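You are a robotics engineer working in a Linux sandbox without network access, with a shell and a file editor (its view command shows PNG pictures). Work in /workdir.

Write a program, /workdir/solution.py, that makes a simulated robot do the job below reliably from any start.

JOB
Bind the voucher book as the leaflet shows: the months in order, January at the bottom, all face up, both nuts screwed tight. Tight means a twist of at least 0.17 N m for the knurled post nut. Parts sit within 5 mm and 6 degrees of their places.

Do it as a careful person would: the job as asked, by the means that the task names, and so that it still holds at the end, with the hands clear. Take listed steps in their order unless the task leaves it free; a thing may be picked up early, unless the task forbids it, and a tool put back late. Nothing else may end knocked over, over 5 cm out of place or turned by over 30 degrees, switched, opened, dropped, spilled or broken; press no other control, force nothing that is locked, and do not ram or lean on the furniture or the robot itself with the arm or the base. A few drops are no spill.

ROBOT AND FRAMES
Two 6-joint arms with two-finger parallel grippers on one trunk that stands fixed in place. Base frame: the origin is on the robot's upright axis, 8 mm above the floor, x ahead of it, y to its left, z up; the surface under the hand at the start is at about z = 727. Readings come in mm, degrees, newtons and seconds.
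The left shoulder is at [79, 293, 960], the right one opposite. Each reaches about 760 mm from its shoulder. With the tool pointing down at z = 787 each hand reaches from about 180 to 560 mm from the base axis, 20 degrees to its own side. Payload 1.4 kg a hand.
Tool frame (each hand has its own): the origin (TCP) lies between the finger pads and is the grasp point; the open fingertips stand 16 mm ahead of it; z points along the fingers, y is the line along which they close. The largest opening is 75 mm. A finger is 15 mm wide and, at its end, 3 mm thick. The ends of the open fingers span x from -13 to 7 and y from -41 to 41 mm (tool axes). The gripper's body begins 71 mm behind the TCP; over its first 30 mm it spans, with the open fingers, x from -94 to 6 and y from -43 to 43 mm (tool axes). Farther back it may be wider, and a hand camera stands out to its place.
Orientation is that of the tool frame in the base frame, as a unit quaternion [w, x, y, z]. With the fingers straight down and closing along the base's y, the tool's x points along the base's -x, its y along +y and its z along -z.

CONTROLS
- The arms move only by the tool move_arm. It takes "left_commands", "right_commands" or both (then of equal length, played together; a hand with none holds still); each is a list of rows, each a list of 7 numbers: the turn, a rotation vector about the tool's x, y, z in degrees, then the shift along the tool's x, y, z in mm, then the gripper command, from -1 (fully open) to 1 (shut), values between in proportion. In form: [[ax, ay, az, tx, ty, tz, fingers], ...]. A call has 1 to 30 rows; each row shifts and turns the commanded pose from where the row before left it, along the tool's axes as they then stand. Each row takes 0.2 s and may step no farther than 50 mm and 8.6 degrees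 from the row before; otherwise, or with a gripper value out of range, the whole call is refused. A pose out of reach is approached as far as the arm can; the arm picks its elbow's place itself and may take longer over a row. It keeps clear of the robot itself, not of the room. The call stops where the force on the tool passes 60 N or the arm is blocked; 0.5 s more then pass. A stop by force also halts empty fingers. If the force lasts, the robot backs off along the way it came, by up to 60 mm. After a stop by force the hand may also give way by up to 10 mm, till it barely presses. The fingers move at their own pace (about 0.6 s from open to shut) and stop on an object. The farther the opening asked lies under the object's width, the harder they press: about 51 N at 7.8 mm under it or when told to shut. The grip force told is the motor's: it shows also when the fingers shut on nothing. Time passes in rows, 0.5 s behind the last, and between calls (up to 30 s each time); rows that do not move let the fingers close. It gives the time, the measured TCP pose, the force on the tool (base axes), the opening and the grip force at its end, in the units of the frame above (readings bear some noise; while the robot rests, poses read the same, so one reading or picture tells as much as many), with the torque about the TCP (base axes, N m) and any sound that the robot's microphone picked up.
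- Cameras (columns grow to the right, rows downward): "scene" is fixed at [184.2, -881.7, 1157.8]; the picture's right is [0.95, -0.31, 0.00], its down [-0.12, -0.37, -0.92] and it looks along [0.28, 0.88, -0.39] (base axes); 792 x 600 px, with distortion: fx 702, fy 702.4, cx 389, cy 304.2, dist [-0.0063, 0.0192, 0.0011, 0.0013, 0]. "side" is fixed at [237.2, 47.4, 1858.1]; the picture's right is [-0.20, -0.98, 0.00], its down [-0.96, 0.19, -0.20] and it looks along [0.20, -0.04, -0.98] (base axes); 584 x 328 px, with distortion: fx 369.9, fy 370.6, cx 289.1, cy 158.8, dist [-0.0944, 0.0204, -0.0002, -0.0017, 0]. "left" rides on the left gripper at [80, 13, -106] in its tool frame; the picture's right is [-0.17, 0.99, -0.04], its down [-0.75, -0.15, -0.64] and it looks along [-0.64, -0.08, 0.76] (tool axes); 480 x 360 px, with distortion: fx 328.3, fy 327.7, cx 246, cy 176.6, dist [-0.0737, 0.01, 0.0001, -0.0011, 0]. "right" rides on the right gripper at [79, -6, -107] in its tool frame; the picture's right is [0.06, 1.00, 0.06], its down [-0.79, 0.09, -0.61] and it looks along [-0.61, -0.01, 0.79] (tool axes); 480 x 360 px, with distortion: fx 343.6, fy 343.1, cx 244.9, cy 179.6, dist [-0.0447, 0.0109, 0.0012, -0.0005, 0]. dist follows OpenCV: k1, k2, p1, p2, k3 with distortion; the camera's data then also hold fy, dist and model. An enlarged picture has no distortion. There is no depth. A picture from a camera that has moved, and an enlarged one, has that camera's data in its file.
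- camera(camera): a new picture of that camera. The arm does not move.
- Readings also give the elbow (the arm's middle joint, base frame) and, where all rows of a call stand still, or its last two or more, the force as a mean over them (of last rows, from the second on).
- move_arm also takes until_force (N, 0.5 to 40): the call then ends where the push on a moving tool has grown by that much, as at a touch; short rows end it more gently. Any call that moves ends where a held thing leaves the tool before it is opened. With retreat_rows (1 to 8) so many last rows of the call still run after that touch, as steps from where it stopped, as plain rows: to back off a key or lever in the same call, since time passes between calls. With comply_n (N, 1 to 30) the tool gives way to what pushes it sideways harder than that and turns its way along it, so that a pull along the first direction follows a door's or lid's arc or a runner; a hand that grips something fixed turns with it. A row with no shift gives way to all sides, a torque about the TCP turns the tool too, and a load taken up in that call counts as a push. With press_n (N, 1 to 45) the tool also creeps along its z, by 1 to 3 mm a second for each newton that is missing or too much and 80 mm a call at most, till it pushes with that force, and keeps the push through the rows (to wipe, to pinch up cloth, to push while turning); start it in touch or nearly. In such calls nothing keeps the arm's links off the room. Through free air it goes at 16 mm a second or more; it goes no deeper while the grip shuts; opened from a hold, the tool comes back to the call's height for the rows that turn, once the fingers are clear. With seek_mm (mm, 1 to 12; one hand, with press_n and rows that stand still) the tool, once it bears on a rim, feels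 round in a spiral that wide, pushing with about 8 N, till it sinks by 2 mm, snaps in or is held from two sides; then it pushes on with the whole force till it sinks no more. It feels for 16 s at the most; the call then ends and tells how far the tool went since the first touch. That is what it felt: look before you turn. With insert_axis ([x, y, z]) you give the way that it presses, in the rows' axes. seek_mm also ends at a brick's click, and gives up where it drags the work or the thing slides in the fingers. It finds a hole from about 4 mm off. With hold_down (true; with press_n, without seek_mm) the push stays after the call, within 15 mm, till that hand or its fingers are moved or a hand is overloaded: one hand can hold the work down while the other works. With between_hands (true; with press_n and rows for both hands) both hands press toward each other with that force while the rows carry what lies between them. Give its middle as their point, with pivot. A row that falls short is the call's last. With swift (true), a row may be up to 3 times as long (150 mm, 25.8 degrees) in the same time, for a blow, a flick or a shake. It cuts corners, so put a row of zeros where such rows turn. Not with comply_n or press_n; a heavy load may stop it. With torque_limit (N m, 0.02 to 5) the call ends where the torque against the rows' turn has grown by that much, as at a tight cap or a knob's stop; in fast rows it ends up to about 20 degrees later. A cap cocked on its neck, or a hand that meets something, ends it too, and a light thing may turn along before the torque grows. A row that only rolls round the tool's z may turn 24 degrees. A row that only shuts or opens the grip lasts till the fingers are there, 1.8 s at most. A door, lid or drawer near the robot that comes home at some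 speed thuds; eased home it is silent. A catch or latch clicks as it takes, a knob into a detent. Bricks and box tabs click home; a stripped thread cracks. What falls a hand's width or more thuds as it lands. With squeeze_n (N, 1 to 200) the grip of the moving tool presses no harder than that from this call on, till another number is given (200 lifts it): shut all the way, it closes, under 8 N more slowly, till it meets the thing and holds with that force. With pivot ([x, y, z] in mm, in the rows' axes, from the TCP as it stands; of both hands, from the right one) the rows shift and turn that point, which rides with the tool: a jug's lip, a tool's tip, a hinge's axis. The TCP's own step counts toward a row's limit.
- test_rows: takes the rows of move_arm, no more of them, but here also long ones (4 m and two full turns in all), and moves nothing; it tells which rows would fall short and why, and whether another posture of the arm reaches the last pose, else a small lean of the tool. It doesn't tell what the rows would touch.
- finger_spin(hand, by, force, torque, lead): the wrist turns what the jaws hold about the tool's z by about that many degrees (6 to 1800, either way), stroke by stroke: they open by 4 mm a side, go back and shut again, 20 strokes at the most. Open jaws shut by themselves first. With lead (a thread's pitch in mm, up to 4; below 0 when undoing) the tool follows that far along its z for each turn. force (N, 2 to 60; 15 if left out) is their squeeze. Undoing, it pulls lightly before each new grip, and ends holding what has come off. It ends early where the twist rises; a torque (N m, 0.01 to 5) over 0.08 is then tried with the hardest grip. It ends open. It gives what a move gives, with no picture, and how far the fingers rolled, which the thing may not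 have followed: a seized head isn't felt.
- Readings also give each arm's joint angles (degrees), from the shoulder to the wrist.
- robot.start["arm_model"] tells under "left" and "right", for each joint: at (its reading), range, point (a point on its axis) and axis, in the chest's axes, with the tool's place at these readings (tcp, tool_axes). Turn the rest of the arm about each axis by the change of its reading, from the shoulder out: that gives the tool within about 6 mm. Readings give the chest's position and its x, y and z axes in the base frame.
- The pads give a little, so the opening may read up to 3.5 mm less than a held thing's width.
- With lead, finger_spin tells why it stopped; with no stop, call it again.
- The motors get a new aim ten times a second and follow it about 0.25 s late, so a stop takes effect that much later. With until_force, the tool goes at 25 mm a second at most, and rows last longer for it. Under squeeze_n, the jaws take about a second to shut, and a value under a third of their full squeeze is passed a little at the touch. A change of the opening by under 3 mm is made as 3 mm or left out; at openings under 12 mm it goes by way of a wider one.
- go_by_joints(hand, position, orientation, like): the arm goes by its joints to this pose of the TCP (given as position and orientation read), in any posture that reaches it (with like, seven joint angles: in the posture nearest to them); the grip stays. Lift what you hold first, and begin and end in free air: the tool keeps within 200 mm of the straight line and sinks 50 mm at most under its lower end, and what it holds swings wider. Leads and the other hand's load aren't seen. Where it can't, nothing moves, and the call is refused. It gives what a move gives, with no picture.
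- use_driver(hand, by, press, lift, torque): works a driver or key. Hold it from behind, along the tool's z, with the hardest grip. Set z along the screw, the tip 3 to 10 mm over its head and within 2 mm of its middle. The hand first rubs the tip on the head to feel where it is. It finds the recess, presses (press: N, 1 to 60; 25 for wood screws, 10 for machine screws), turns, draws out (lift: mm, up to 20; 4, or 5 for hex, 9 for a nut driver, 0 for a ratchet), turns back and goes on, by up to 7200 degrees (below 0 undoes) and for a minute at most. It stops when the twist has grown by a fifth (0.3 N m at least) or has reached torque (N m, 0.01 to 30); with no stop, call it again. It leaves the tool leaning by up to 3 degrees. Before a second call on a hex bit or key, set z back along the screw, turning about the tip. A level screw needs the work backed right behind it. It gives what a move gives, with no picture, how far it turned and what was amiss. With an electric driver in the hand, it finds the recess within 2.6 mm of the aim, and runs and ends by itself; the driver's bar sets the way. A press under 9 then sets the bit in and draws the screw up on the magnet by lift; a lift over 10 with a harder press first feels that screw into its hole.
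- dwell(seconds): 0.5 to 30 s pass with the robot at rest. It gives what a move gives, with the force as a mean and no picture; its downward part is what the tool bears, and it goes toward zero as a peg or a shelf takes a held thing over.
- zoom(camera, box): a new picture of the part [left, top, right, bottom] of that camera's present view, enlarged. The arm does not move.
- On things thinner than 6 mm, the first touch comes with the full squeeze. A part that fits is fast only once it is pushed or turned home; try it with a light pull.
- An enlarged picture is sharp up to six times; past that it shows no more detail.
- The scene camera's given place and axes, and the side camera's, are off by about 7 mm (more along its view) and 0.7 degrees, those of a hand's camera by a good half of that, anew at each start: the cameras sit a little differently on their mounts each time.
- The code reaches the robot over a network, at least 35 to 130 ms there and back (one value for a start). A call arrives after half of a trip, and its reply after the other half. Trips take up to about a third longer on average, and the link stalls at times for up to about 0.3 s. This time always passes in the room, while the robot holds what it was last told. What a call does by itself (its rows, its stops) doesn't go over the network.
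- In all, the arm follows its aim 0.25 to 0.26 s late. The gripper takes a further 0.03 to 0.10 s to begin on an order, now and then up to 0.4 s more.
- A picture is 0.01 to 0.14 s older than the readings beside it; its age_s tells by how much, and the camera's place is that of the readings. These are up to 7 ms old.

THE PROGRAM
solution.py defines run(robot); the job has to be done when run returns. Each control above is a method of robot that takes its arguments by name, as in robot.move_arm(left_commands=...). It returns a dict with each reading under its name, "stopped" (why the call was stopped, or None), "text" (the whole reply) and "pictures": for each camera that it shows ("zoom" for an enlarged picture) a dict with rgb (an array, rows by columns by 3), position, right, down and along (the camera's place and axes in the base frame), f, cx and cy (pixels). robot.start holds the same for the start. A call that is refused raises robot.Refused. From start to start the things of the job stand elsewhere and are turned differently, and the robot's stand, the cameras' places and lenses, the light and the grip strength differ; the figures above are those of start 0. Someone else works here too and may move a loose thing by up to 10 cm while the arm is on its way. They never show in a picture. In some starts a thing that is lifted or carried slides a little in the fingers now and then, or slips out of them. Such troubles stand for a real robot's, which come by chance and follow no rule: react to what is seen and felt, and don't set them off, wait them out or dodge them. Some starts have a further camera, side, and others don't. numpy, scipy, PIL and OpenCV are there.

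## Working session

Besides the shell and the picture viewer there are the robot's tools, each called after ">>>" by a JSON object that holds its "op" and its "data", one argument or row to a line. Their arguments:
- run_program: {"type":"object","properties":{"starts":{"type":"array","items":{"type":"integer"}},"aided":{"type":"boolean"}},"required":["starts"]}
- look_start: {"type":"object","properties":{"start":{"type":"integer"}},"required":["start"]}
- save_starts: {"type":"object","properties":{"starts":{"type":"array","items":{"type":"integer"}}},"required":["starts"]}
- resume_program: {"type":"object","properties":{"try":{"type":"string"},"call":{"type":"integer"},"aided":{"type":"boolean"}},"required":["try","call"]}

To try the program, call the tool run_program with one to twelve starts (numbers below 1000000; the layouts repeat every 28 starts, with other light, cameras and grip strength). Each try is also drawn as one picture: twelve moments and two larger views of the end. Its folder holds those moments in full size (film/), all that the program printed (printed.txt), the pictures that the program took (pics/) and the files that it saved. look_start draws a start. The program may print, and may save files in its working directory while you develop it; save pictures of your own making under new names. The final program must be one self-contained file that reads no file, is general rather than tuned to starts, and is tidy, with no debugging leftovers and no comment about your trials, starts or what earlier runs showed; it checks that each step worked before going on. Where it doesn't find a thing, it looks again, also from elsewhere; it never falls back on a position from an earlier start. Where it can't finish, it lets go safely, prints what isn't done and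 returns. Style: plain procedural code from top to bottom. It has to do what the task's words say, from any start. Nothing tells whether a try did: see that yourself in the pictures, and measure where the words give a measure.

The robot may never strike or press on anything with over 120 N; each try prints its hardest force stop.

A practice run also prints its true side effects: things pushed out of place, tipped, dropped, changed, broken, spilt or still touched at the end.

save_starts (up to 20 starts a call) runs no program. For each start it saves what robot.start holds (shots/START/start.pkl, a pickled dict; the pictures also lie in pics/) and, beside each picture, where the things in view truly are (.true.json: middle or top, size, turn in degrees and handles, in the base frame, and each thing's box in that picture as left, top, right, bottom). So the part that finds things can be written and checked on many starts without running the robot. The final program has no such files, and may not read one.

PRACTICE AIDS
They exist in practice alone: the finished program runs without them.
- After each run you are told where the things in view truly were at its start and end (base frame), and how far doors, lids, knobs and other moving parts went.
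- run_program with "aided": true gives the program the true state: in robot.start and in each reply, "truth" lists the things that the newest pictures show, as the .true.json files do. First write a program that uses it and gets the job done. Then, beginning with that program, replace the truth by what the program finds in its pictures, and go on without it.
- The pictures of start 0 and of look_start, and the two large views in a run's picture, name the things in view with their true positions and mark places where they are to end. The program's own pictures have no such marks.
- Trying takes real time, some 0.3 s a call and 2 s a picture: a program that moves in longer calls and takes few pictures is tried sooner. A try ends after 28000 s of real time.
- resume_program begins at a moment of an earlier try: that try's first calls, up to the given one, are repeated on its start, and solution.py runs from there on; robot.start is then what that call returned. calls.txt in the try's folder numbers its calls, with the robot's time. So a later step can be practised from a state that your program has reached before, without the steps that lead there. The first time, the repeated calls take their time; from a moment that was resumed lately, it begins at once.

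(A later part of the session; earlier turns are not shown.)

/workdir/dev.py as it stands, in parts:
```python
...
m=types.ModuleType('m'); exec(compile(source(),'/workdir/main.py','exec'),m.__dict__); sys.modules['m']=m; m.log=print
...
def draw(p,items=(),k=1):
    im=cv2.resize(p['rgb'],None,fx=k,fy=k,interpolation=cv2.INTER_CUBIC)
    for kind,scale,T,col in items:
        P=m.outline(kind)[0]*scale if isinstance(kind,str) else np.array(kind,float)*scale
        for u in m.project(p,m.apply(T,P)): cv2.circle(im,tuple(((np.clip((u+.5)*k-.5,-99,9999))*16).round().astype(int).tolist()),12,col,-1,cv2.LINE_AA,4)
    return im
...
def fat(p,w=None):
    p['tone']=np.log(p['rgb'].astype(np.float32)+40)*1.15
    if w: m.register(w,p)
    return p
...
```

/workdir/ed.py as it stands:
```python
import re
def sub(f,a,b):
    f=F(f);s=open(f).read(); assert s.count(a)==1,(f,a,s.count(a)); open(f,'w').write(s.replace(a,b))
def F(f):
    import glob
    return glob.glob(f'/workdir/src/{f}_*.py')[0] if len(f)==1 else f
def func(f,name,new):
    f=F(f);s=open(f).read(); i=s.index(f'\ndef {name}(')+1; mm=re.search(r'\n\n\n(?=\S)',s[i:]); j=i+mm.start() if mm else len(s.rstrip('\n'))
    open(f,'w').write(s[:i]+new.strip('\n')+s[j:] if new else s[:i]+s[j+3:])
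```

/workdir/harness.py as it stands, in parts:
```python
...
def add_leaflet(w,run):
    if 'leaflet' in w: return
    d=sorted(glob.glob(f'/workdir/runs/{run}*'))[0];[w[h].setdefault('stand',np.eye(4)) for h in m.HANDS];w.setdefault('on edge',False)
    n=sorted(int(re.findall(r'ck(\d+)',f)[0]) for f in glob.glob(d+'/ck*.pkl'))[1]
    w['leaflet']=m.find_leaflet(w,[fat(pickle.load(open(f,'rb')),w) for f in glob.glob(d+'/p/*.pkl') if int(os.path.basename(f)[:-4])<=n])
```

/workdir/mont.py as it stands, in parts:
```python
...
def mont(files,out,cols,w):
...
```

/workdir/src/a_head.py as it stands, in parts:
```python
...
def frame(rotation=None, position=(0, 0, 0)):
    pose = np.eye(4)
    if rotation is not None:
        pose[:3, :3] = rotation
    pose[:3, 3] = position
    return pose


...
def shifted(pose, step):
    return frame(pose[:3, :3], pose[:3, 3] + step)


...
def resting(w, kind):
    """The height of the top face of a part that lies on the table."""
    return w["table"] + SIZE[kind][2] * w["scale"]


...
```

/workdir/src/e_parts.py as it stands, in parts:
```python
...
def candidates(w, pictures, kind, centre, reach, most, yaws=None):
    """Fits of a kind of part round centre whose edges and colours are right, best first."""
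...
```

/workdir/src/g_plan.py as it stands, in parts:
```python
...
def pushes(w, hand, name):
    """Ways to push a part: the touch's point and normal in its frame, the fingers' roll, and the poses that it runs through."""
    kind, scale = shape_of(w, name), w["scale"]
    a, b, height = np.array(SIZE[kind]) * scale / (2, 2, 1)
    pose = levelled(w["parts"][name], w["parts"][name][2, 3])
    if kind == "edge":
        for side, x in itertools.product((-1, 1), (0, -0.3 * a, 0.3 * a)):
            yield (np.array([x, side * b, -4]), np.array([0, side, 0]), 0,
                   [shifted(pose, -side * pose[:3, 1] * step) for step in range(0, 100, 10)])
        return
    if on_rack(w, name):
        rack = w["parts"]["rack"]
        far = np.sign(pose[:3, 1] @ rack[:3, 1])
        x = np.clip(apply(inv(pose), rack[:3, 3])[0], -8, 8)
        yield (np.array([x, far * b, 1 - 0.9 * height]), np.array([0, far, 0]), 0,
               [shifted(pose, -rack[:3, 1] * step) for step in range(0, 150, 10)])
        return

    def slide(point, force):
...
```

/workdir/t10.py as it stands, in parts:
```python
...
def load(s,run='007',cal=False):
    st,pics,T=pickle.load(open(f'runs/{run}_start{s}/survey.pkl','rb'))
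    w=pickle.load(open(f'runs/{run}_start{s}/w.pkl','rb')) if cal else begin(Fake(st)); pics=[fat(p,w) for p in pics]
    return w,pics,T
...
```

```bash
cd /workdir; ./S '050*' | cut -c1-120 | head -80; ./P 043_start4 713,722 4 400; cp v/a.jpg v/b.jpg; ./P '050*' 690-830 5 320
```

```text
CK 690 ('bar',) 1081
SEEN bar edge 0.98 [0. -0. 64.16 -32.44 -19.81 7.46]
SEEN bar edge 1.0 [0. 0. 0.07 -0.34 -0.68 1.29]
STEP bar push left
CK 706 ('bar',) 1104
SEEN bar edge 0.99 [-0. -0. -2.55 2.28 -0.8 7.94]
SEEN bar edge 0.98 [-0. 0. 0.19 -0.79 -1.3 -1.96]
STEP bar push left
CK 723 ('bar',) 1133
SEEN bar edge 0.97 [-0. 0. 0.06 0.35 -0.62 6.77]
STEP bar push left
CK 736 ('bar',) 1153
SEEN bar edge 0.88 [0. 0. 28.91 -3.37 32.27 10.34]
STEP bar look left
MISHAP there is no way to get at bar
CK 740 ('bar',) 1159
SEEN bar edge 0.97 [-0. -0. -28.75 -14. -30.11 -3.22]
STEP bar push left
CK 753 ('bar',) 1177
SEEN bar edge 0.97 [0. -0. -2.59 -1.77 1.37 7.13]
STEP bar push left
CK 765 ('bar',) 1193
SEEN bar edge 0.99 [-0. 0. 2.85 -0. -0.73 7.61]
STEP bar push left
CK 777 ('bar',) 1209
SEEN bar edge 0.97 [0. -0. -0.73 -3.19 0.62 7.26]
STEP bar push left
CK 789 ('bar',) 1224
SEEN bar edge 0.98 [-0. 0. 0.77 1.17 -0.11 6.73]
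STEP bar push left
CK 801 ('bar',) 1239
SEEN bar edge 0.98 [0. -0. 0.38 -3.06 0.36 7.14]
STEP bar push left
CK 813 ('bar',) 1255
SEEN bar edge 0.95 [-0. 0. 0.14 0.87 2.61 7.06]
STEP bar push left
CK 826 ('bar',) 1272
SEEN bar edge 0.98 [0. 0. 1.29 -1.86 1.2 7.63]
STEP bar push left
CK 837 ('bar',) 1283
SEEN bar bar 0.98 [-0. -0.23 -1.05 1.19 -1.99 -0.48]
STEP bar push left
CK 851 ('bar',) 1297
SEEN bar bar 0.98 [0.09 0.35 -31.47 -16.32 -9.29 -0.62]
STEP bar push left
CK 869 ('bar',) 1327
SEEN bar bar 0.99 [-0.04 -0.5 -10.24 -1.09 8.22 -1.82]
STEP bar carry left
STRADDLE [-0.21 -0.89 2.29]
GRIP bar left 15.0 26.7 [-0.05 -2.38 2.47] -0.66
CK 882 ('bar',) 1345
SEEN bar bar 0.96 [0. 0.31 0.06 -4.14 1.45 0.18]
STEP bar bind left
STRADDLE [-1.47 0.68 0.24]
GRIP bar left 15.0 29.5 [-1.03 0.71 0.53] 0.42
HELD 0.84 [0.01 1.82 0.07 1.9 -0.25 -1.88]
HELD 0.9 [-0. -0.44 0.03 -0.05 -0.05 0.02]
TIPS [-0.96 -0.16 -0.96 -0. ] [0.84 0.73] 79.9
OVER [-0.09 0.48 4.06 -0.14 0.51 3.89]
HELD 0.98 [-0.01 -0.41 -0.37 0.12 0.12 -0.17]
DOWN [0.81 -0.73 -3.25 0.59 -0.58 -2.18]
HELD 1.0 [0. 0.64 0.02 0.07 -0.02 0.56]
DEEP [0.12 -1.2 -9.94 0.23 -1.27 -10.13]
SEEN bar bar 0.93 [0. -0.29 -0.15 -0.05 1.51 -1.02]
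HEIGHTS [-1.24 -0.84]
CK 906 end 1396
```

View /workdir/v/a.jpg

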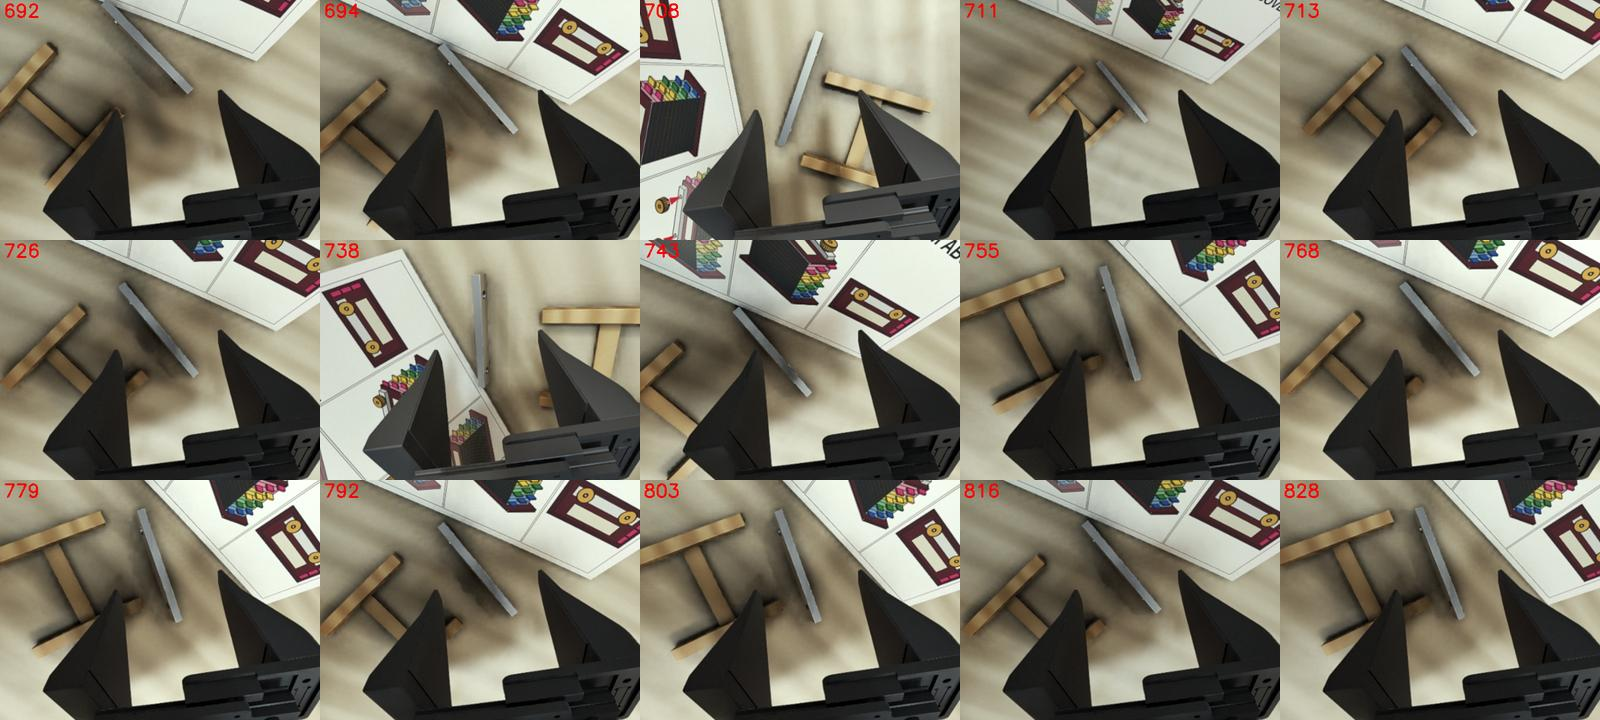

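```bash
cd /workdir; python - <<'E'
from ed import *
sub('g','''    if kind == "edge":
        for side, x in itertools.product((-1, 1), (0, -0.3 * a, 0.3 * a)):
            yield (np.array([x, side * b, -4]), np.array([0, side, 0]), 0,
                   [shifted(pose, -side * pose[:3, 1] * step) for step in range(0, 100, 10)])
''','''    if kind == "edge":
        # A rising push tips the bar over, where a level one would slide it.
        for side, x in itertools.product((-1, 1), (0, -0.3 * a, 0.3 * a)):
            yield (np.array([x, side * b, 6 - height]), np.array([0, side, 0]), 0,
                   [pose @ frame(None, (0, -side * step, 0.6 * step)) for step in (0, 11, 22)])
''')
E
cat > t87.py <<'E'
from harness import *
ims=[]
for d,ck,n in (('043_start4',None,713),('043_start1',None,744),('045_start19',None,767),('049_start36',None,739),('045_start13',None,742),('045_start10',None,779)):
    cks=sorted(int(re.findall(r'ck(\d+)',f)[0]) for f in glob.glob(f'runs/{d}/ck*.pkl'));ck=max(c for c in cks if c<n)
    w=pickle.load(open(f'runs/{d}/ck{ck}.pkl','rb'));[w[h].setdefault('stand',np.eye(4)) for h in m.HANDS];add_leaflet(w,d)
    p=fat(pickle.load(open(f'runs/{d}/p/{n}.pkl','rb')),w);last=w['parts']['bar']
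    ed=m.candidates(w,[p],'edge',(*last[:2,3],m.resting(w,'edge')),130,5)
    ims.append(draw(p,[('edge',w['scale'],ed[0]['pose'],(255,0,0))],1))
mont(ims,'v/a.jpg',3,480)
E
python t87.py
```

```text
(no output)
```

View /workdir/v/a.jpg

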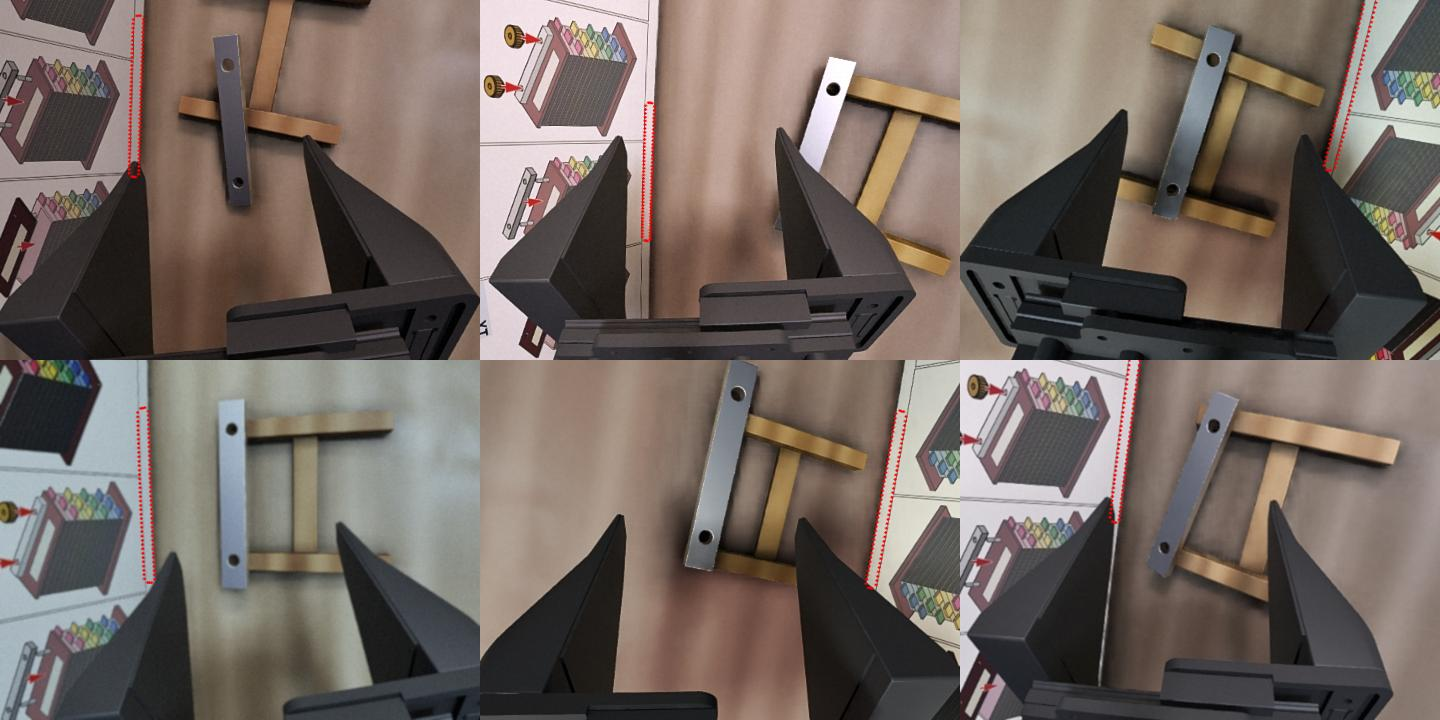

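>>> {"op": "resume_program", "data": {
  "try": "049_start31",
  "call": 690
}}

```text
start 31: the program ran to its end; ended at 1468 s after 218 calls; force stops 0; side effects: none; picture: runs/051_start31/film.png
truly, at the start (base frame, mm): voucher book back middle [466.0, 157.0, 789.0], turned -87.0 degrees; january receipt bundle middle [553.0, -8.0, 732.0], turned -65.0 degrees; february receipt bundle middle [525.0, 536.0, 732.0], turned -76.0 degrees; march receipt bundle middle [427.0, -203.0, 732.0], turned -92.0 degrees; april receipt bundle middle [395.0, 336.0, 732.0], turned -78.0 degrees; may receipt bundle middle [739.0, -163.0, 732.0], turned -62.0 degrees; june receipt bundle middle [289.0, 509.0, 732.0], turned -62.0 degrees; july receipt bundle middle [406.0, 1.0, 732.0], turned -75.0 degrees; august receipt bundle middle [534.0, 357.0, 732.0], turned -90.0 degrees; september receipt bundle middle [259.0, 232.0, 732.0], turned -63.0 degrees; october receipt bundle middle [573.0, -225.0, 732.0], turned -109.0 degrees; november receipt bundle middle [386.0, 540.0, 732.0], turned -82.0 degrees; december receipt bundle middle [655.0, 20.0, 732.0], turned -88.0 degrees; voucher book cover middle [564.0, 187.0, 742.0], turned 78.0 degrees; clamp bar middle [624.0, 171.0, 744.0], turned -102.0 degrees; knurled post nut middle [399.0, 148.0, 735.0], turned -66.0 degrees
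truly, at the end (base frame, mm): voucher book back middle [288.0, 18.0, 789.0], turned -125.0 degrees; january receipt bundle middle [287.0, 20.0, 739.0], turned -125.0 degrees; february receipt bundle middle [289.0, 22.0, 747.0], turned -125.0 degrees; march receipt bundle middle [290.0, 19.0, 755.0], turned -125.0 degrees; april receipt bundle middle [286.0, 21.0, 763.0], turned -125.0 degrees; may receipt bundle middle [290.0, 21.0, 770.0], turned -125.0 degrees; june receipt bundle middle [290.0, 20.0, 778.0], turned -125.0 degrees; july receipt bundle middle [287.0, 21.0, 786.0], turned -125.0 degrees; august receipt bundle middle [291.0, 21.0, 794.0], turned -125.0 degrees; september receipt bundle middle [289.0, 19.0, 801.0], turned -125.0 degrees; october receipt bundle middle [288.0, 21.0, 809.0], turned -125.0 degrees; november receipt bundle middle [290.0, 20.0, 817.0], turned -125.0 degrees; december receipt bundle middle [289.0, 18.0, 825.0], turned -125.0 degrees; voucher book cover middle [290.0, 20.0, 831.0], turned -125.0 degrees; clamp bar middle [671.0, 148.0, 736.0], turned -105.0 degrees; knurled post nut middle [399.0, 148.0, 735.0], turned -66.0 degrees
```

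```bash
cd /workdir; ./S '051*' | grep SEEN | cut -c1-70 | head -24; ./L '051*' | sed -n '1,50p' | cut -c1-100; echo; ./L '050*' | grep -A14 'CK 826' | cut -c1-100
```

```text
SEEN bar edge 0.97 [0. 0. 64.13 -32.42 -19.53 9.04]
SEEN bar edge 1.0 [0. 0. 0.2 -1.48 -0.81 -0.04]
SEEN bar edge 0.91 [0. 0. -1.79 3.04 3.24 6.89]
SEEN bar edge 0.96 [0. -0. -0.21 -2.66 5.84 6.58]
SEEN bar edge 0.99 [0. 0. -0.04 1.23 -6.65 6.88]
SEEN bar edge 0.98 [0. -0. 0.27 -2.73 8.51 7.22]
SEEN bar edge 0.98 [-0. 0. 0.02 0.55 -5.76 7.06]
SEEN bar edge 0.97 [0. -0. 0.01 -1.94 4.91 6.97]
SEEN bar edge 0.99 [-0. 0. 0.02 0.36 -0.67 6.92]
SEEN bar edge 0.97 [0. -0. -0.07 -2.46 5.23 7.28]
SEEN bar edge 0.98 [-0. 0. 0.51 -0.05 -3.56 7.03]
SEEN bar edge 0.97 [0. -0. -0.24 -1.35 7.98 7.38]
SEEN bar edge 0.96 [0. -0. 0.08 -1.35 2.63 7.03]
SEEN bar edge 0.99 [0. 0. 0.1 1.51 -6.24 6.55]
SEEN bar edge 0.98 [-0. 0. 0.26 -2.87 -2.67 8.94]
SEEN bar edge 0.97 [0. -0. -0.51 -0.49 6.11 7.2 ]
SEEN bar edge 0.98 [0. -0. 0.63 0.63 2.14 6.41]
SEEN bar edge 0.99 [0. 0. -0.07 1.33 -5.87 6.55]
SEEN bar edge 0.98 [-0. -0. -0.27 -1.07 2.18 9.58]
CK 690 ('bar',) 1
 #691 t=1110.5 l n=6 p=[638.9, 96.5, 795.7] F=[-1.4, 0.7, -0.5]  gap=74.8 grip=0.0 
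SEEN bar edge 0.97 [ 0. 0. 64.13 -32.42 -19.53 9.04]
 #693 t=1113.5 l n=3 p=[662.1, 131.3, 810.7] F=[5.8, -2.8, -1.7]  gap=74.8 grip=0.0 
SEEN bar edge 1.0 [ 0. 0. 0.2 -1.48 -0.81 -0.04]
STEP bar push left
 #695 t=1115.8 l n=3 {'squeeze_n': 200} p=[662.8, 130.8, 811.9] F=[1.97, -1.11, -0.6]  gap=0.0 grip=
 #696 t=1122.4 l n=30 p=[697.0, 132.8, 808.6] F=[-1.5, 0.3, 0.7]  gap=0.0 grip=39.5 
 #697 t=1123.3 l n=2 p=[700.0, 134.3, 796.8] F=[1.5, -0.4, 0.6]  gap=0.0 grip=39.4 
 #698 t=1124.1 l n=1 p=[700.2, 135.6, 777.0] F=[1.0, 0.0, 1.7]  gap=0.0 grip=38.7 
 #699 t=1125.2 l n=3 p=[700.1, 135.2, 758.7] F=[-1.1, 0.0, 0.9]  gap=0.0 grip=39.5 
 #700 t=1126.2 l n=2 p=[695.7, 135.8, 757.4] F=[7.0, -1.7, -1.6]  gap=0.0 grip=39.7 
 #701 t=1127.3 l n=3 p=[682.3, 138.8, 760.3] F=[5.8, -1.2, -2.3]  gap=0.0 grip=39.0 
 #702 t=1128.5 l n=3 p=[671.6, 141.2, 766.7] F=[5.4, -0.7, -1.2]  gap=0.0 grip=40.0 
 #703 t=1129.3 l n=1 p=[678.5, 140.5, 776.1] F=[-4.9, 0.6, 1.1]  gap=0.0 grip=39.6 
 #704 t=1130.2 l n=2 p=[676.3, 140.0, 804.4] F=[1.1, -0.5, -2.1]  gap=0.0 grip=38.7 
CK 704 ('bar',) 22
 #705 t=1137.2 l n=30 p=[630.8, 161.9, 830.2] F=[6.1, -1.8, -0.7]  gap=75.1 grip=0.0 
 #706 t=1140.1 l n=12 p=[646.4, 133.6, 800.9] F=[1.3, -0.8, 1.3]  gap=75.1 grip=0.2 
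SEEN bar edge 0.91 [ 0. 0. -1.79 3.04 3.24 6.89]
STEP bar push left
 #708 t=1142.4 l n=3 {'squeeze_n': 200} p=[647.2, 133.1, 800.9] F=[-2.83, 1.51, 0.74]  gap=0.0 grip=
 #709 t=1144.6 l n=8 p=[677.8, 138.1, 781.4] F=[4.4, -1.8, -0.8]  gap=0.0 grip=35.9 
 #710 t=1145.3 l n=1 p=[679.5, 138.0, 768.5] F=[-4.9, 1.3, 1.0]  gap=0.0 grip=36.4 
 #711 t=1146.5 l n=3 p=[678.7, 136.4, 752.6] F=[-3.7, 1.8, 0.2]  gap=0.0 grip=35.6 
 #712 t=1147.5 l n=2 p=[675.1, 137.5, 750.5] F=[4.9, -2.4, -0.7]  gap=0.0 grip=36.3 
 #713 t=1148.6 l n=3 p=[661.1, 141.3, 755.5] F=[4.2, -1.9, -1.1]  gap=0.0 grip=36.3 
 #714 t=1149.8 l n=3 p=[650.5, 144.7, 762.5] F=[4.6, -2.3, -1.5]  gap=0.0 grip=36.0 
 #715 t=1150.5 l n=1 p=[657.5, 142.1, 771.4] F=[-3.3, 1.8, 1.5]  gap=0.0 grip=35.8 
 #716 t=1151.5 l n=2 p=[655.8, 142.1, 800.0] F=[-0.1, 1.0, -1.3]  gap=0.0 grip=35.9 
CK 716 ('bar',) 40
 #717 t=1153.3 l n=5 p=[623.0, 130.8, 795.6] F=[4.5, -3.3, -1.4]  gap=74.8 grip=0.0 
SEEN bar edge 0.96 [ 0. -0. -0.21 -2.66 5.84 6.58]
STEP bar push left
 #719 t=1155.7 l n=3 {'squeeze_n': 200} p=[622.1, 131.8, 795.5] F=[1.93, -1.41, -0.5]  gap=0.0 grip=
 #720 t=1162.5 l n=30 p=[623.5, 146.5, 841.3] F=[5.8, -1.2, -0.4]  gap=0.0 grip=39.2 
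 #721 t=1164.4 l n=7 p=[634.9, 153.0, 790.4] F=[1.2, -0.2, 0.6]  gap=0.0 grip=38.9 
 #722 t=1165.2 l n=1 p=[637.1, 152.2, 772.2] F=[-0.8, -0.2, 1.1]  gap=0.0 grip=38.6 
 #723 t=1166.3 l n=3 p=[637.0, 150.4, 755.0] F=[-2.1, 0.0, 0.9]  gap=0.0 grip=39.0 
 #724 t=1167.4 l n=2 p=[646.3, 147.4, 756.5] F=[-6.7, 1.4, 1.0]  gap=0.0 grip=39.3 
 #725 t=1168.5 l n=3 p=[657.3, 145.2, 764.7] F=[-5.7, 0.5, 1.3]  gap=0.0 grip=39.6 
 #726 t=1169.7 l n=3 p=[667.6, 141.8, 771.1] F=[-5.3, 1.3, 1.7]  gap=0.0 grip=39.5 
 #727 t=1170.5 l n=1 p=[658.3, 144.7, 771.3] F=[6.5, -0.5, -1.4]  gap=0.0 grip=39.0 
 #728 t=1171.4 l n=2 p=[659.0, 143.9, 801.5] F=[0.0, 0.3, -0.6]  gap=0.0 grip=39.7 
CK 728 ('bar',) 56
 #729 t=1178.2 l n=30 p=[644.8, 151.6, 845.6] F=[-6.8, 2.2, 0.4]  gap=75.1 grip=0.0 
 #730 t=1180.2 l n=7 p=[655.1, 130.9, 803.8] F=[0.5, -0.9, 0.6]  gap=75.1 grip=0.1 
SEEN bar edge 0.99 [ 0. 0. -0.04 1.23 -6.65 6.88]
STEP bar push left
 #732 t=1182.8 l n=3 {'squeeze_n': 200} p=[654.2, 131.9, 799.6] F=[2.51, -1.26, -0.5]  gap=0.0 grip=

CK 826 ('bar',) 1272
 #827 t=1339.5 l n=5 p=[624.7, 134.1, 797.3] F=[-4.6, 3.0, 0.3]  gap=74.8 grip=0.2 
SEEN bar edge 0.98 [ 0. 0. 1.29 -1.86 1.2 7.63]
STEP bar push left
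 #829 t=1341.8 l n=3 {'squeeze_n': 200} p=[624.5, 134.8, 796.2] F=[-0.73, 0.42, 0.43]  gap=0.0 grip=
 #830 t=1343.4 l n=5 p=[630.6, 158.0, 787.2] F=[5.3, -2.0, -1.2]  gap=0.0 grip=36.8 
 #831 t=1344.2 l n=1 p=[632.0, 156.6, 774.0] F=[-2.5, 2.2, 1.0]  gap=0.0 grip=37.1 
 #832 t=1345.3 l n=3 p=[633.6, 155.6, 757.6] F=[-0.2, -0.3, 2.1]  gap=0.0 grip=36.6 
 #833 t=1346.3 l n=2 p=[641.4, 153.3, 757.7] F=[-5.8, 2.3, 1.0]  gap=0.0 grip=36.5 
 #834 t=1347.2 l n=2 p=[649.9, 152.3, 759.1] F=[-5.2, 2.0, 1.4]  gap=0.0 grip=37.1 
 #835 t=1348.2 l n=2 p=[660.6, 150.6, 759.6] F=[-6.0, 1.1, 0.9]  gap=0.0 grip=36.7 
 #836 t=1349.0 l n=1 p=[651.4, 152.6, 762.0] F=[5.0, -1.5, -1.3]  gap=0.0 grip=36.9 
 #837 t=1349.9 l n=2 p=[652.7, 152.7, 793.2] F=[0.9, 0.0, -2.2]  gap=0.0 grip=36.3 
CK 837 ('bar',) 1283
 #838 t=1351.9 l n=6 p=[653.3, 133.5, 804.0] F=[0.1, -0.1, -0.1]  gap=74.5 grip=0.0 
```

```bash
cd /workdir && wc -l src/*.py && cat src/a_head.py src/b_motion.py
```

```text
  200 src/a_head.py
   91 src/b_motion.py
  309 src/c_vision.py
  140 src/d_survey.py
  123 src/e_parts.py
  108 src/f_room.py
  273 src/g_plan.py
  166 src/h_look.py
  276 src/i_act.py
  160 src/ii_nuts.py
  124 src/j_run.py
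 1970 total
"""Binds the voucher book: twelve bundles in month order, cover, clamp bar, two nuts.

Units are mm and degrees; poses are 4 x 4 matrices. A part's frame lies in the middle
of its top face, with x along it (toward the tab) and y toward its holes. A "read" pose
of a tool is what the motors tell, a "true" pose is corrected by the calibration.
"""
import functools
import itertools
import math
import re

import cv2
import numpy as np
from scipy.optimize import least_squares, linear_sum_assignment
from scipy.spatial.transform import Rotation

HANDS = ("left", "right")
SIDE = {"left": 1, "right": -1}
OTHER = {"left": "right", "right": "left"}
BINDER = "left"
MONTHS = ("January", "February", "March", "April", "May", "June", "July", "August",
          "September", "October", "November", "December")
NUTS = ("first nut", "second nut")
LAYERS = MONTHS + ("cover", "bar")
ORDER = LAYERS + NUTS
UP = np.array([0.0, 0.0, 1.0])
HALF_TURN = np.diag([-1.0, -1.0, 1.0, 1.0])

# The parts at their nominal size; the common scale is measured. An "edge" is the bar on its narrow side.
SIZE = {"bundle": (125, 56, 8), "cover": (132, 58, 4), "bar": (116, 16, 8), "edge": (116, 8, 16),
        "back": (155, 72, 7), "nut": (25, 25, 14), "rack": (92, 115, 12)}
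HOLES = {"bundle": [(-40, 18), (40, 18)], "cover": [(-40, 18), (40, 18)],
         "bar": [(-40, 0), (40, 0)], "edge": [], "back": [], "nut": [(0, 0)]}
PRINTED, SAME_PRINT = ("bundle", "cover"), 0.89
BORE = 3.8
RAIL_WIDTH = 10
LEAFLET_SLOPE = 65
POSTS = np.array([[-40.0, 18.0, 115.5], [40.0, 18.0, 115.5]])
QUARTER_HUES = (222, 140, 52, 342)

# The arm.
UPPER_ARM, FOREARM, WRIST_LINK = 264.0, 252.2, 74.0
WRIST = np.array([-44.0, 0.0, -166.3])
JOINT_ENDS = np.array([145, 116, 170, 100.5, 87, 117])
USUAL_GIVE = np.array([0, 0.035, 0.02, 0.42, 1.05, 0])
TRUNK = (190.0, 450.0, 855.0)
FULL_OPENING = 75.0
LIFT = 32.0
MOST_SURVEYS, MOST_TURNS, MOST_STEPS = 3, 6, 26
LEAD, STROKE = 1.0, 180
# A nut is tight at 0.17 N m; the joints' friction blurs a single reading more than a mean of three.
PEAK_TWIST, LASTING_TWIST = 0.45, 0.3
SQUEEZE = {"bundle": 5, "cover": 12, "bar": 30, "nut": 25, "back": 200}
BITE = {"bundle": 2.5, "cover": 4.5, "bar": 9, "nut": 9, "back": 9}
DIG = {"bundle": 3.5, "cover": 3.5, "bar": 2, "nut": 0, "back": 0}


# ---------------------------------------------------------------- geometry

def frame(rotation=None, position=(0, 0, 0)):
    pose = np.eye(4)
    if rotation is not None:
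        pose[:3, :3] = rotation
    pose[:3, 3] = position
    return pose


def rot(x=0.0, y=0.0, z=0.0):
    return cv2.Rodrigues(np.radians([float(x), float(y), float(z)]))[0]


def rotvec(pose):
    return np.degrees(cv2.Rodrigues(pose[:3, :3])[0].ravel())


def inv(pose):
    return frame(pose[:3, :3].T, -pose[:3, :3].T @ pose[:3, 3])


def difference(pose, other):
    """The turn and the shift that lead from pose to other, in the axes of pose."""
    step = inv(pose) @ other
    return np.r_[rotvec(step), step[:3, 3]]


def apply(pose, points):
    return np.asarray(points, float) @ pose[:3, :3].T + pose[:3, 3]


def shifted(pose, step):
    return frame(pose[:3, :3], pose[:3, 3] + step)


def norm(vectors):
    return np.linalg.norm(vectors, axis=-1)


def bearing(vector):
    return math.degrees(math.atan2(vector[1], vector[0]))


def wrap(angle):
    return (angle + 180) % 360 - 180


def tilt(pose):
    return math.degrees(math.acos(min(1.0, pose[2, 2])))


def levelled(pose, z):
    return frame(rot(z=bearing(pose[:3, 0])), (pose[0, 3], pose[1, 3], z))


def resting(w, kind):
    """The height of the top face of a part that lies on the table."""
    return w["table"] + SIZE[kind][2] * w["scale"]


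def hole_points(w, kind, depth=0.0):
    return np.array([(x, y, -depth * SIZE[kind][2]) for x, y in HOLES[kind]]) * w["scale"]


def corners(kind, scale):
    length, width, _ = SIZE[kind]
    return np.array([[1, 1, 0], [1, -1, 0], [-1, -1, 0], [-1, 1, 0]]) * [length, width, 0] * scale / 2


# ---------------------------------------------------------------- kinematics

def hinge(axis, angle, position=(0, 0, 0)):
    c, s = math.cos(math.radians(angle)), math.sin(math.radians(angle))
    x, y, z = position
    if axis == "z":
        return np.array([[c, -s, 0, x], [s, c, 0, y], [0, 0, 1, z], [0, 0, 0, 1]])
    return np.array([[c, 0, s, x], [0, 1, 0, y], [-s, 0, c, z], [0, 0, 0, 1]])


def links(arm, q):
    """The frames of the six links and of the tool at the joint angles q."""
    steps = (hinge("z", q[0], arm["base"]), hinge("y", -q[1], (20, 0, 0)),
             hinge("y", q[2], (UPPER_ARM, 0, 0)), hinge("y", q[3], (FOREARM, 0, 0)),
             hinge("z", q[4], (WRIST_LINK, 0, 0)), hinge("y", 90) @ hinge("z", q[5]),
             hinge("z", 0, -WRIST))
    return list(itertools.accumulate(steps, np.matmul))


def joints(arm, pose):
    """The joint angles of a read pose, and the mm by which the arm could still stretch."""
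    x, y, z = pose[:3, :3] @ WRIST + pose[:3, 3] - arm["base"]
    azimuth = math.atan2(y, x)
    local = hinge("z", -math.degrees(azimuth)) @ pose
    sideways = math.asin(max(-1.0, min(1.0, local[1, 2])))
    dip = math.atan2(-local[2, 2], local[0, 2])
    out, up = math.hypot(x, y) - 20 - WRIST_LINK * math.cos(dip), z + WRIST_LINK * math.sin(dip)
    span = math.hypot(out, up)
    cosine = (span ** 2 - UPPER_ARM ** 2 - FOREARM ** 2) / (2 * UPPER_ARM * FOREARM)
    bend = math.acos(max(-1.0, min(1.0, cosine)))
    rise = math.atan2(up, out) + math.atan2(FOREARM * math.sin(bend), UPPER_ARM + FOREARM * math.cos(bend))
    across = (-math.sin(dip), 0, -math.cos(dip))
    roll = math.atan2(-local[:3, 1] @ across, local[:3, 0] @ across)
    return np.degrees([azimuth, rise, bend, dip + rise - bend, sideways, roll]), UPPER_ARM + FOREARM - span


def true_joints(arm, true):
    return joints(arm, inv(arm["stand"]) @ true @ inv(arm["flange"]))


def joint_errors(arm, q):
    """Offsets of the joints plus their give under the weight of the arm."""
    chain = links(arm, q)
    loads = [14.4 * apply(chain[1], (132, 0, 0)), 9.6 * apply(chain[2], (125, 0, 25)),
             4.6 * apply(chain[3], (55, 0, 50)), 3.9 * chain[4][:3, 3], 6.9 * apply(chain[6], (-38, 0, -90))]
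    torque = np.zeros(6)
    for j, axis, weight in ((1, -chain[1][:3, 1], 39.4), (2, chain[2][:3, 1], 25.0),
                            (3, chain[3][:3, 1], 15.4), (4, chain[4][:3, 2], 10.8)):
        moment = (sum(loads[j - 1:]) - weight * chain[j][:3, 3]) / 1000
        torque[j] = axis[1] * moment[0] - axis[0] * moment[1]
    return arm["offset"] + arm["give"] * torque


def to_true(arm, read):
    q = joints(arm, read)[0]
    return arm["stand"] @ links(arm, q + joint_errors(arm, q))[6] @ inv(links(arm, q)[6]) @ read @ arm["flange"]


def to_read(arm, true):
    goal = true_joints(arm, true)[0]
    q = goal - joint_errors(arm, goal)
    return links(arm, np.clip(goal - joint_errors(arm, q), -JOINT_ENDS, JOINT_ENDS))[6]


def slack(arm, true):
    """How far (mm or degrees) a true pose lies inside the reach and the joints' ranges."""
    q, stretch = true_joints(arm, true)
    if stretch <= 0:
        return stretch - 2
    q = q - arm["usual_error"]
    return min(stretch - 2, q[2] - 9, 140 - q[2], 100 - q[3], 86 - abs(q[4]), 116.5 - abs(q[5]), q[1] + 25)


# ---------------------------------------------------------------- moving

def read_pose(reply, hand):
    s, x, y, z = reply[hand + "_orientation"]
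    return frame(Rotation.from_quat([x, y, z, s]).as_matrix(), reply[hand + "_position"])


def here(w, hand):
    return to_true(w[hand], read_pose(w["reply"], hand))


def aimed(w, hand):
    return to_true(w[hand], w[hand]["aim"])


def opening(w, hand):
    return w["reply"][hand + "_opening"]


def tool_pose(position, heading, pitch=0.0, lean=0.0):
    """Fingers down, tool x toward heading; pitch tips the fingers toward tool x, lean sideways."""
    return frame(rot(z=heading) @ rot(x=180 + lean) @ rot(y=pitch), position)


def line(start, end, step=40.0, angle=7.0):
    turn, shift = rotvec(inv(start) @ end), end[:3, 3] - start[:3, 3]
    count = max(1, math.ceil(norm(shift) / step), math.ceil(norm(turn) / angle))
    return [frame(start[:3, :3] @ rot(*turn * k / count), start[:3, 3] + shift * k / count)
            for k in range(1, count + 1)]


def swing(arm, start, end, step=35.0):
    """True poses from start to end with all joints turning evenly."""
    first, last = (true_joints(arm, pose)[0] for pose in (start, end))
    count = len(line(start, end, step))
    while True:
        poses = [arm["stand"] @ links(arm, first + (last - first) * k / count)[6] @ arm["flange"] for k in range(count + 1)]
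        if all(len(line(a, b, step)) == 1 for a, b in zip(poses, poses[1:])):
            return poses[1:]
        count += 1 + count // 6


def follow(w, hand, poses, gap=None, **options):
    """Leads the tool through true poses, with the fingers told to stand gap mm apart.

    Tells whether it ended at a force or torque that was asked for; any other stop of a move raises.
    """
    arm, limits = w[hand], (48, 25 if options.get("swift") else 8.4)
    if gap is not None:
        arm["gap"] = gap
    aims, start, grip = [], aimed(w, hand), float(1 - 2 * arm["gap"] / FULL_OPENING)
    for pose in poses:
        aim = arm["aim"] if np.array_equal(pose, start) else to_read(arm, pose)
        aims += line(aims[-1] if aims else arm["aim"], aim, *limits)
    shortfalls = 0
    while aims:
        lead = line(arm["aim"], aims[0], *limits)[:-1]
        way = [arm["aim"], *lead, *aims][:31]
        rows = [[*difference(a, b).round(6).tolist(), grip] for a, b in zip(way, way[1:])]
        w["reply"] = w["robot"].move_arm(**{hand + "_commands": rows}, **options)
        # A call ends at the first row that falls short.
        stopped, short = w["reply"]["stopped"], re.search(r"out of reach.*?row (\d+)", w["reply"]["text"])
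        arm["aim"] = read_pose(w["reply"], hand) if stopped or short else way[-1]
        aims = aims[max(1, (int(short[1]) if short else 30) - len(lead)):]
        shortfalls += bool(short)
        if shortfalls > 4:
            raise RuntimeError("the arm can't go that way")
        if stopped and ("until_force" in options or "torque_limit" in options):
            return True
        if stopped and not np.allclose(way, way[0]):
            raise RuntimeError(stopped)
        if arm["load"] and not holds(w, hand, arm["load"]):
            raise RuntimeError(f"{arm['load']} slipped")
    return False


def fingers(w, hand, gap, **options):
    follow(w, hand, [aimed(w, hand)] * 3, gap, **options)


def straight(w, hand, goal, step=30.0, gap=None, **options):
    follow(w, hand, line(aimed(w, hand), goal, step), gap, **options)


def trim(w, hand, share=0.6, axes=(1, 1, 1)):
    """Takes over a share of how far the free tool rests from its aim, so that the next move makes up for it."""
    aim, read = w[hand]["aim"], read_pose(w["reply"], hand)
    turn = share * min(axes) * rotvec(inv(aim) @ read)
    w[hand]["aim"] = shifted(aim @ frame(rot(*turn)), share * (read - aim)[:3, 3] * axes)
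```

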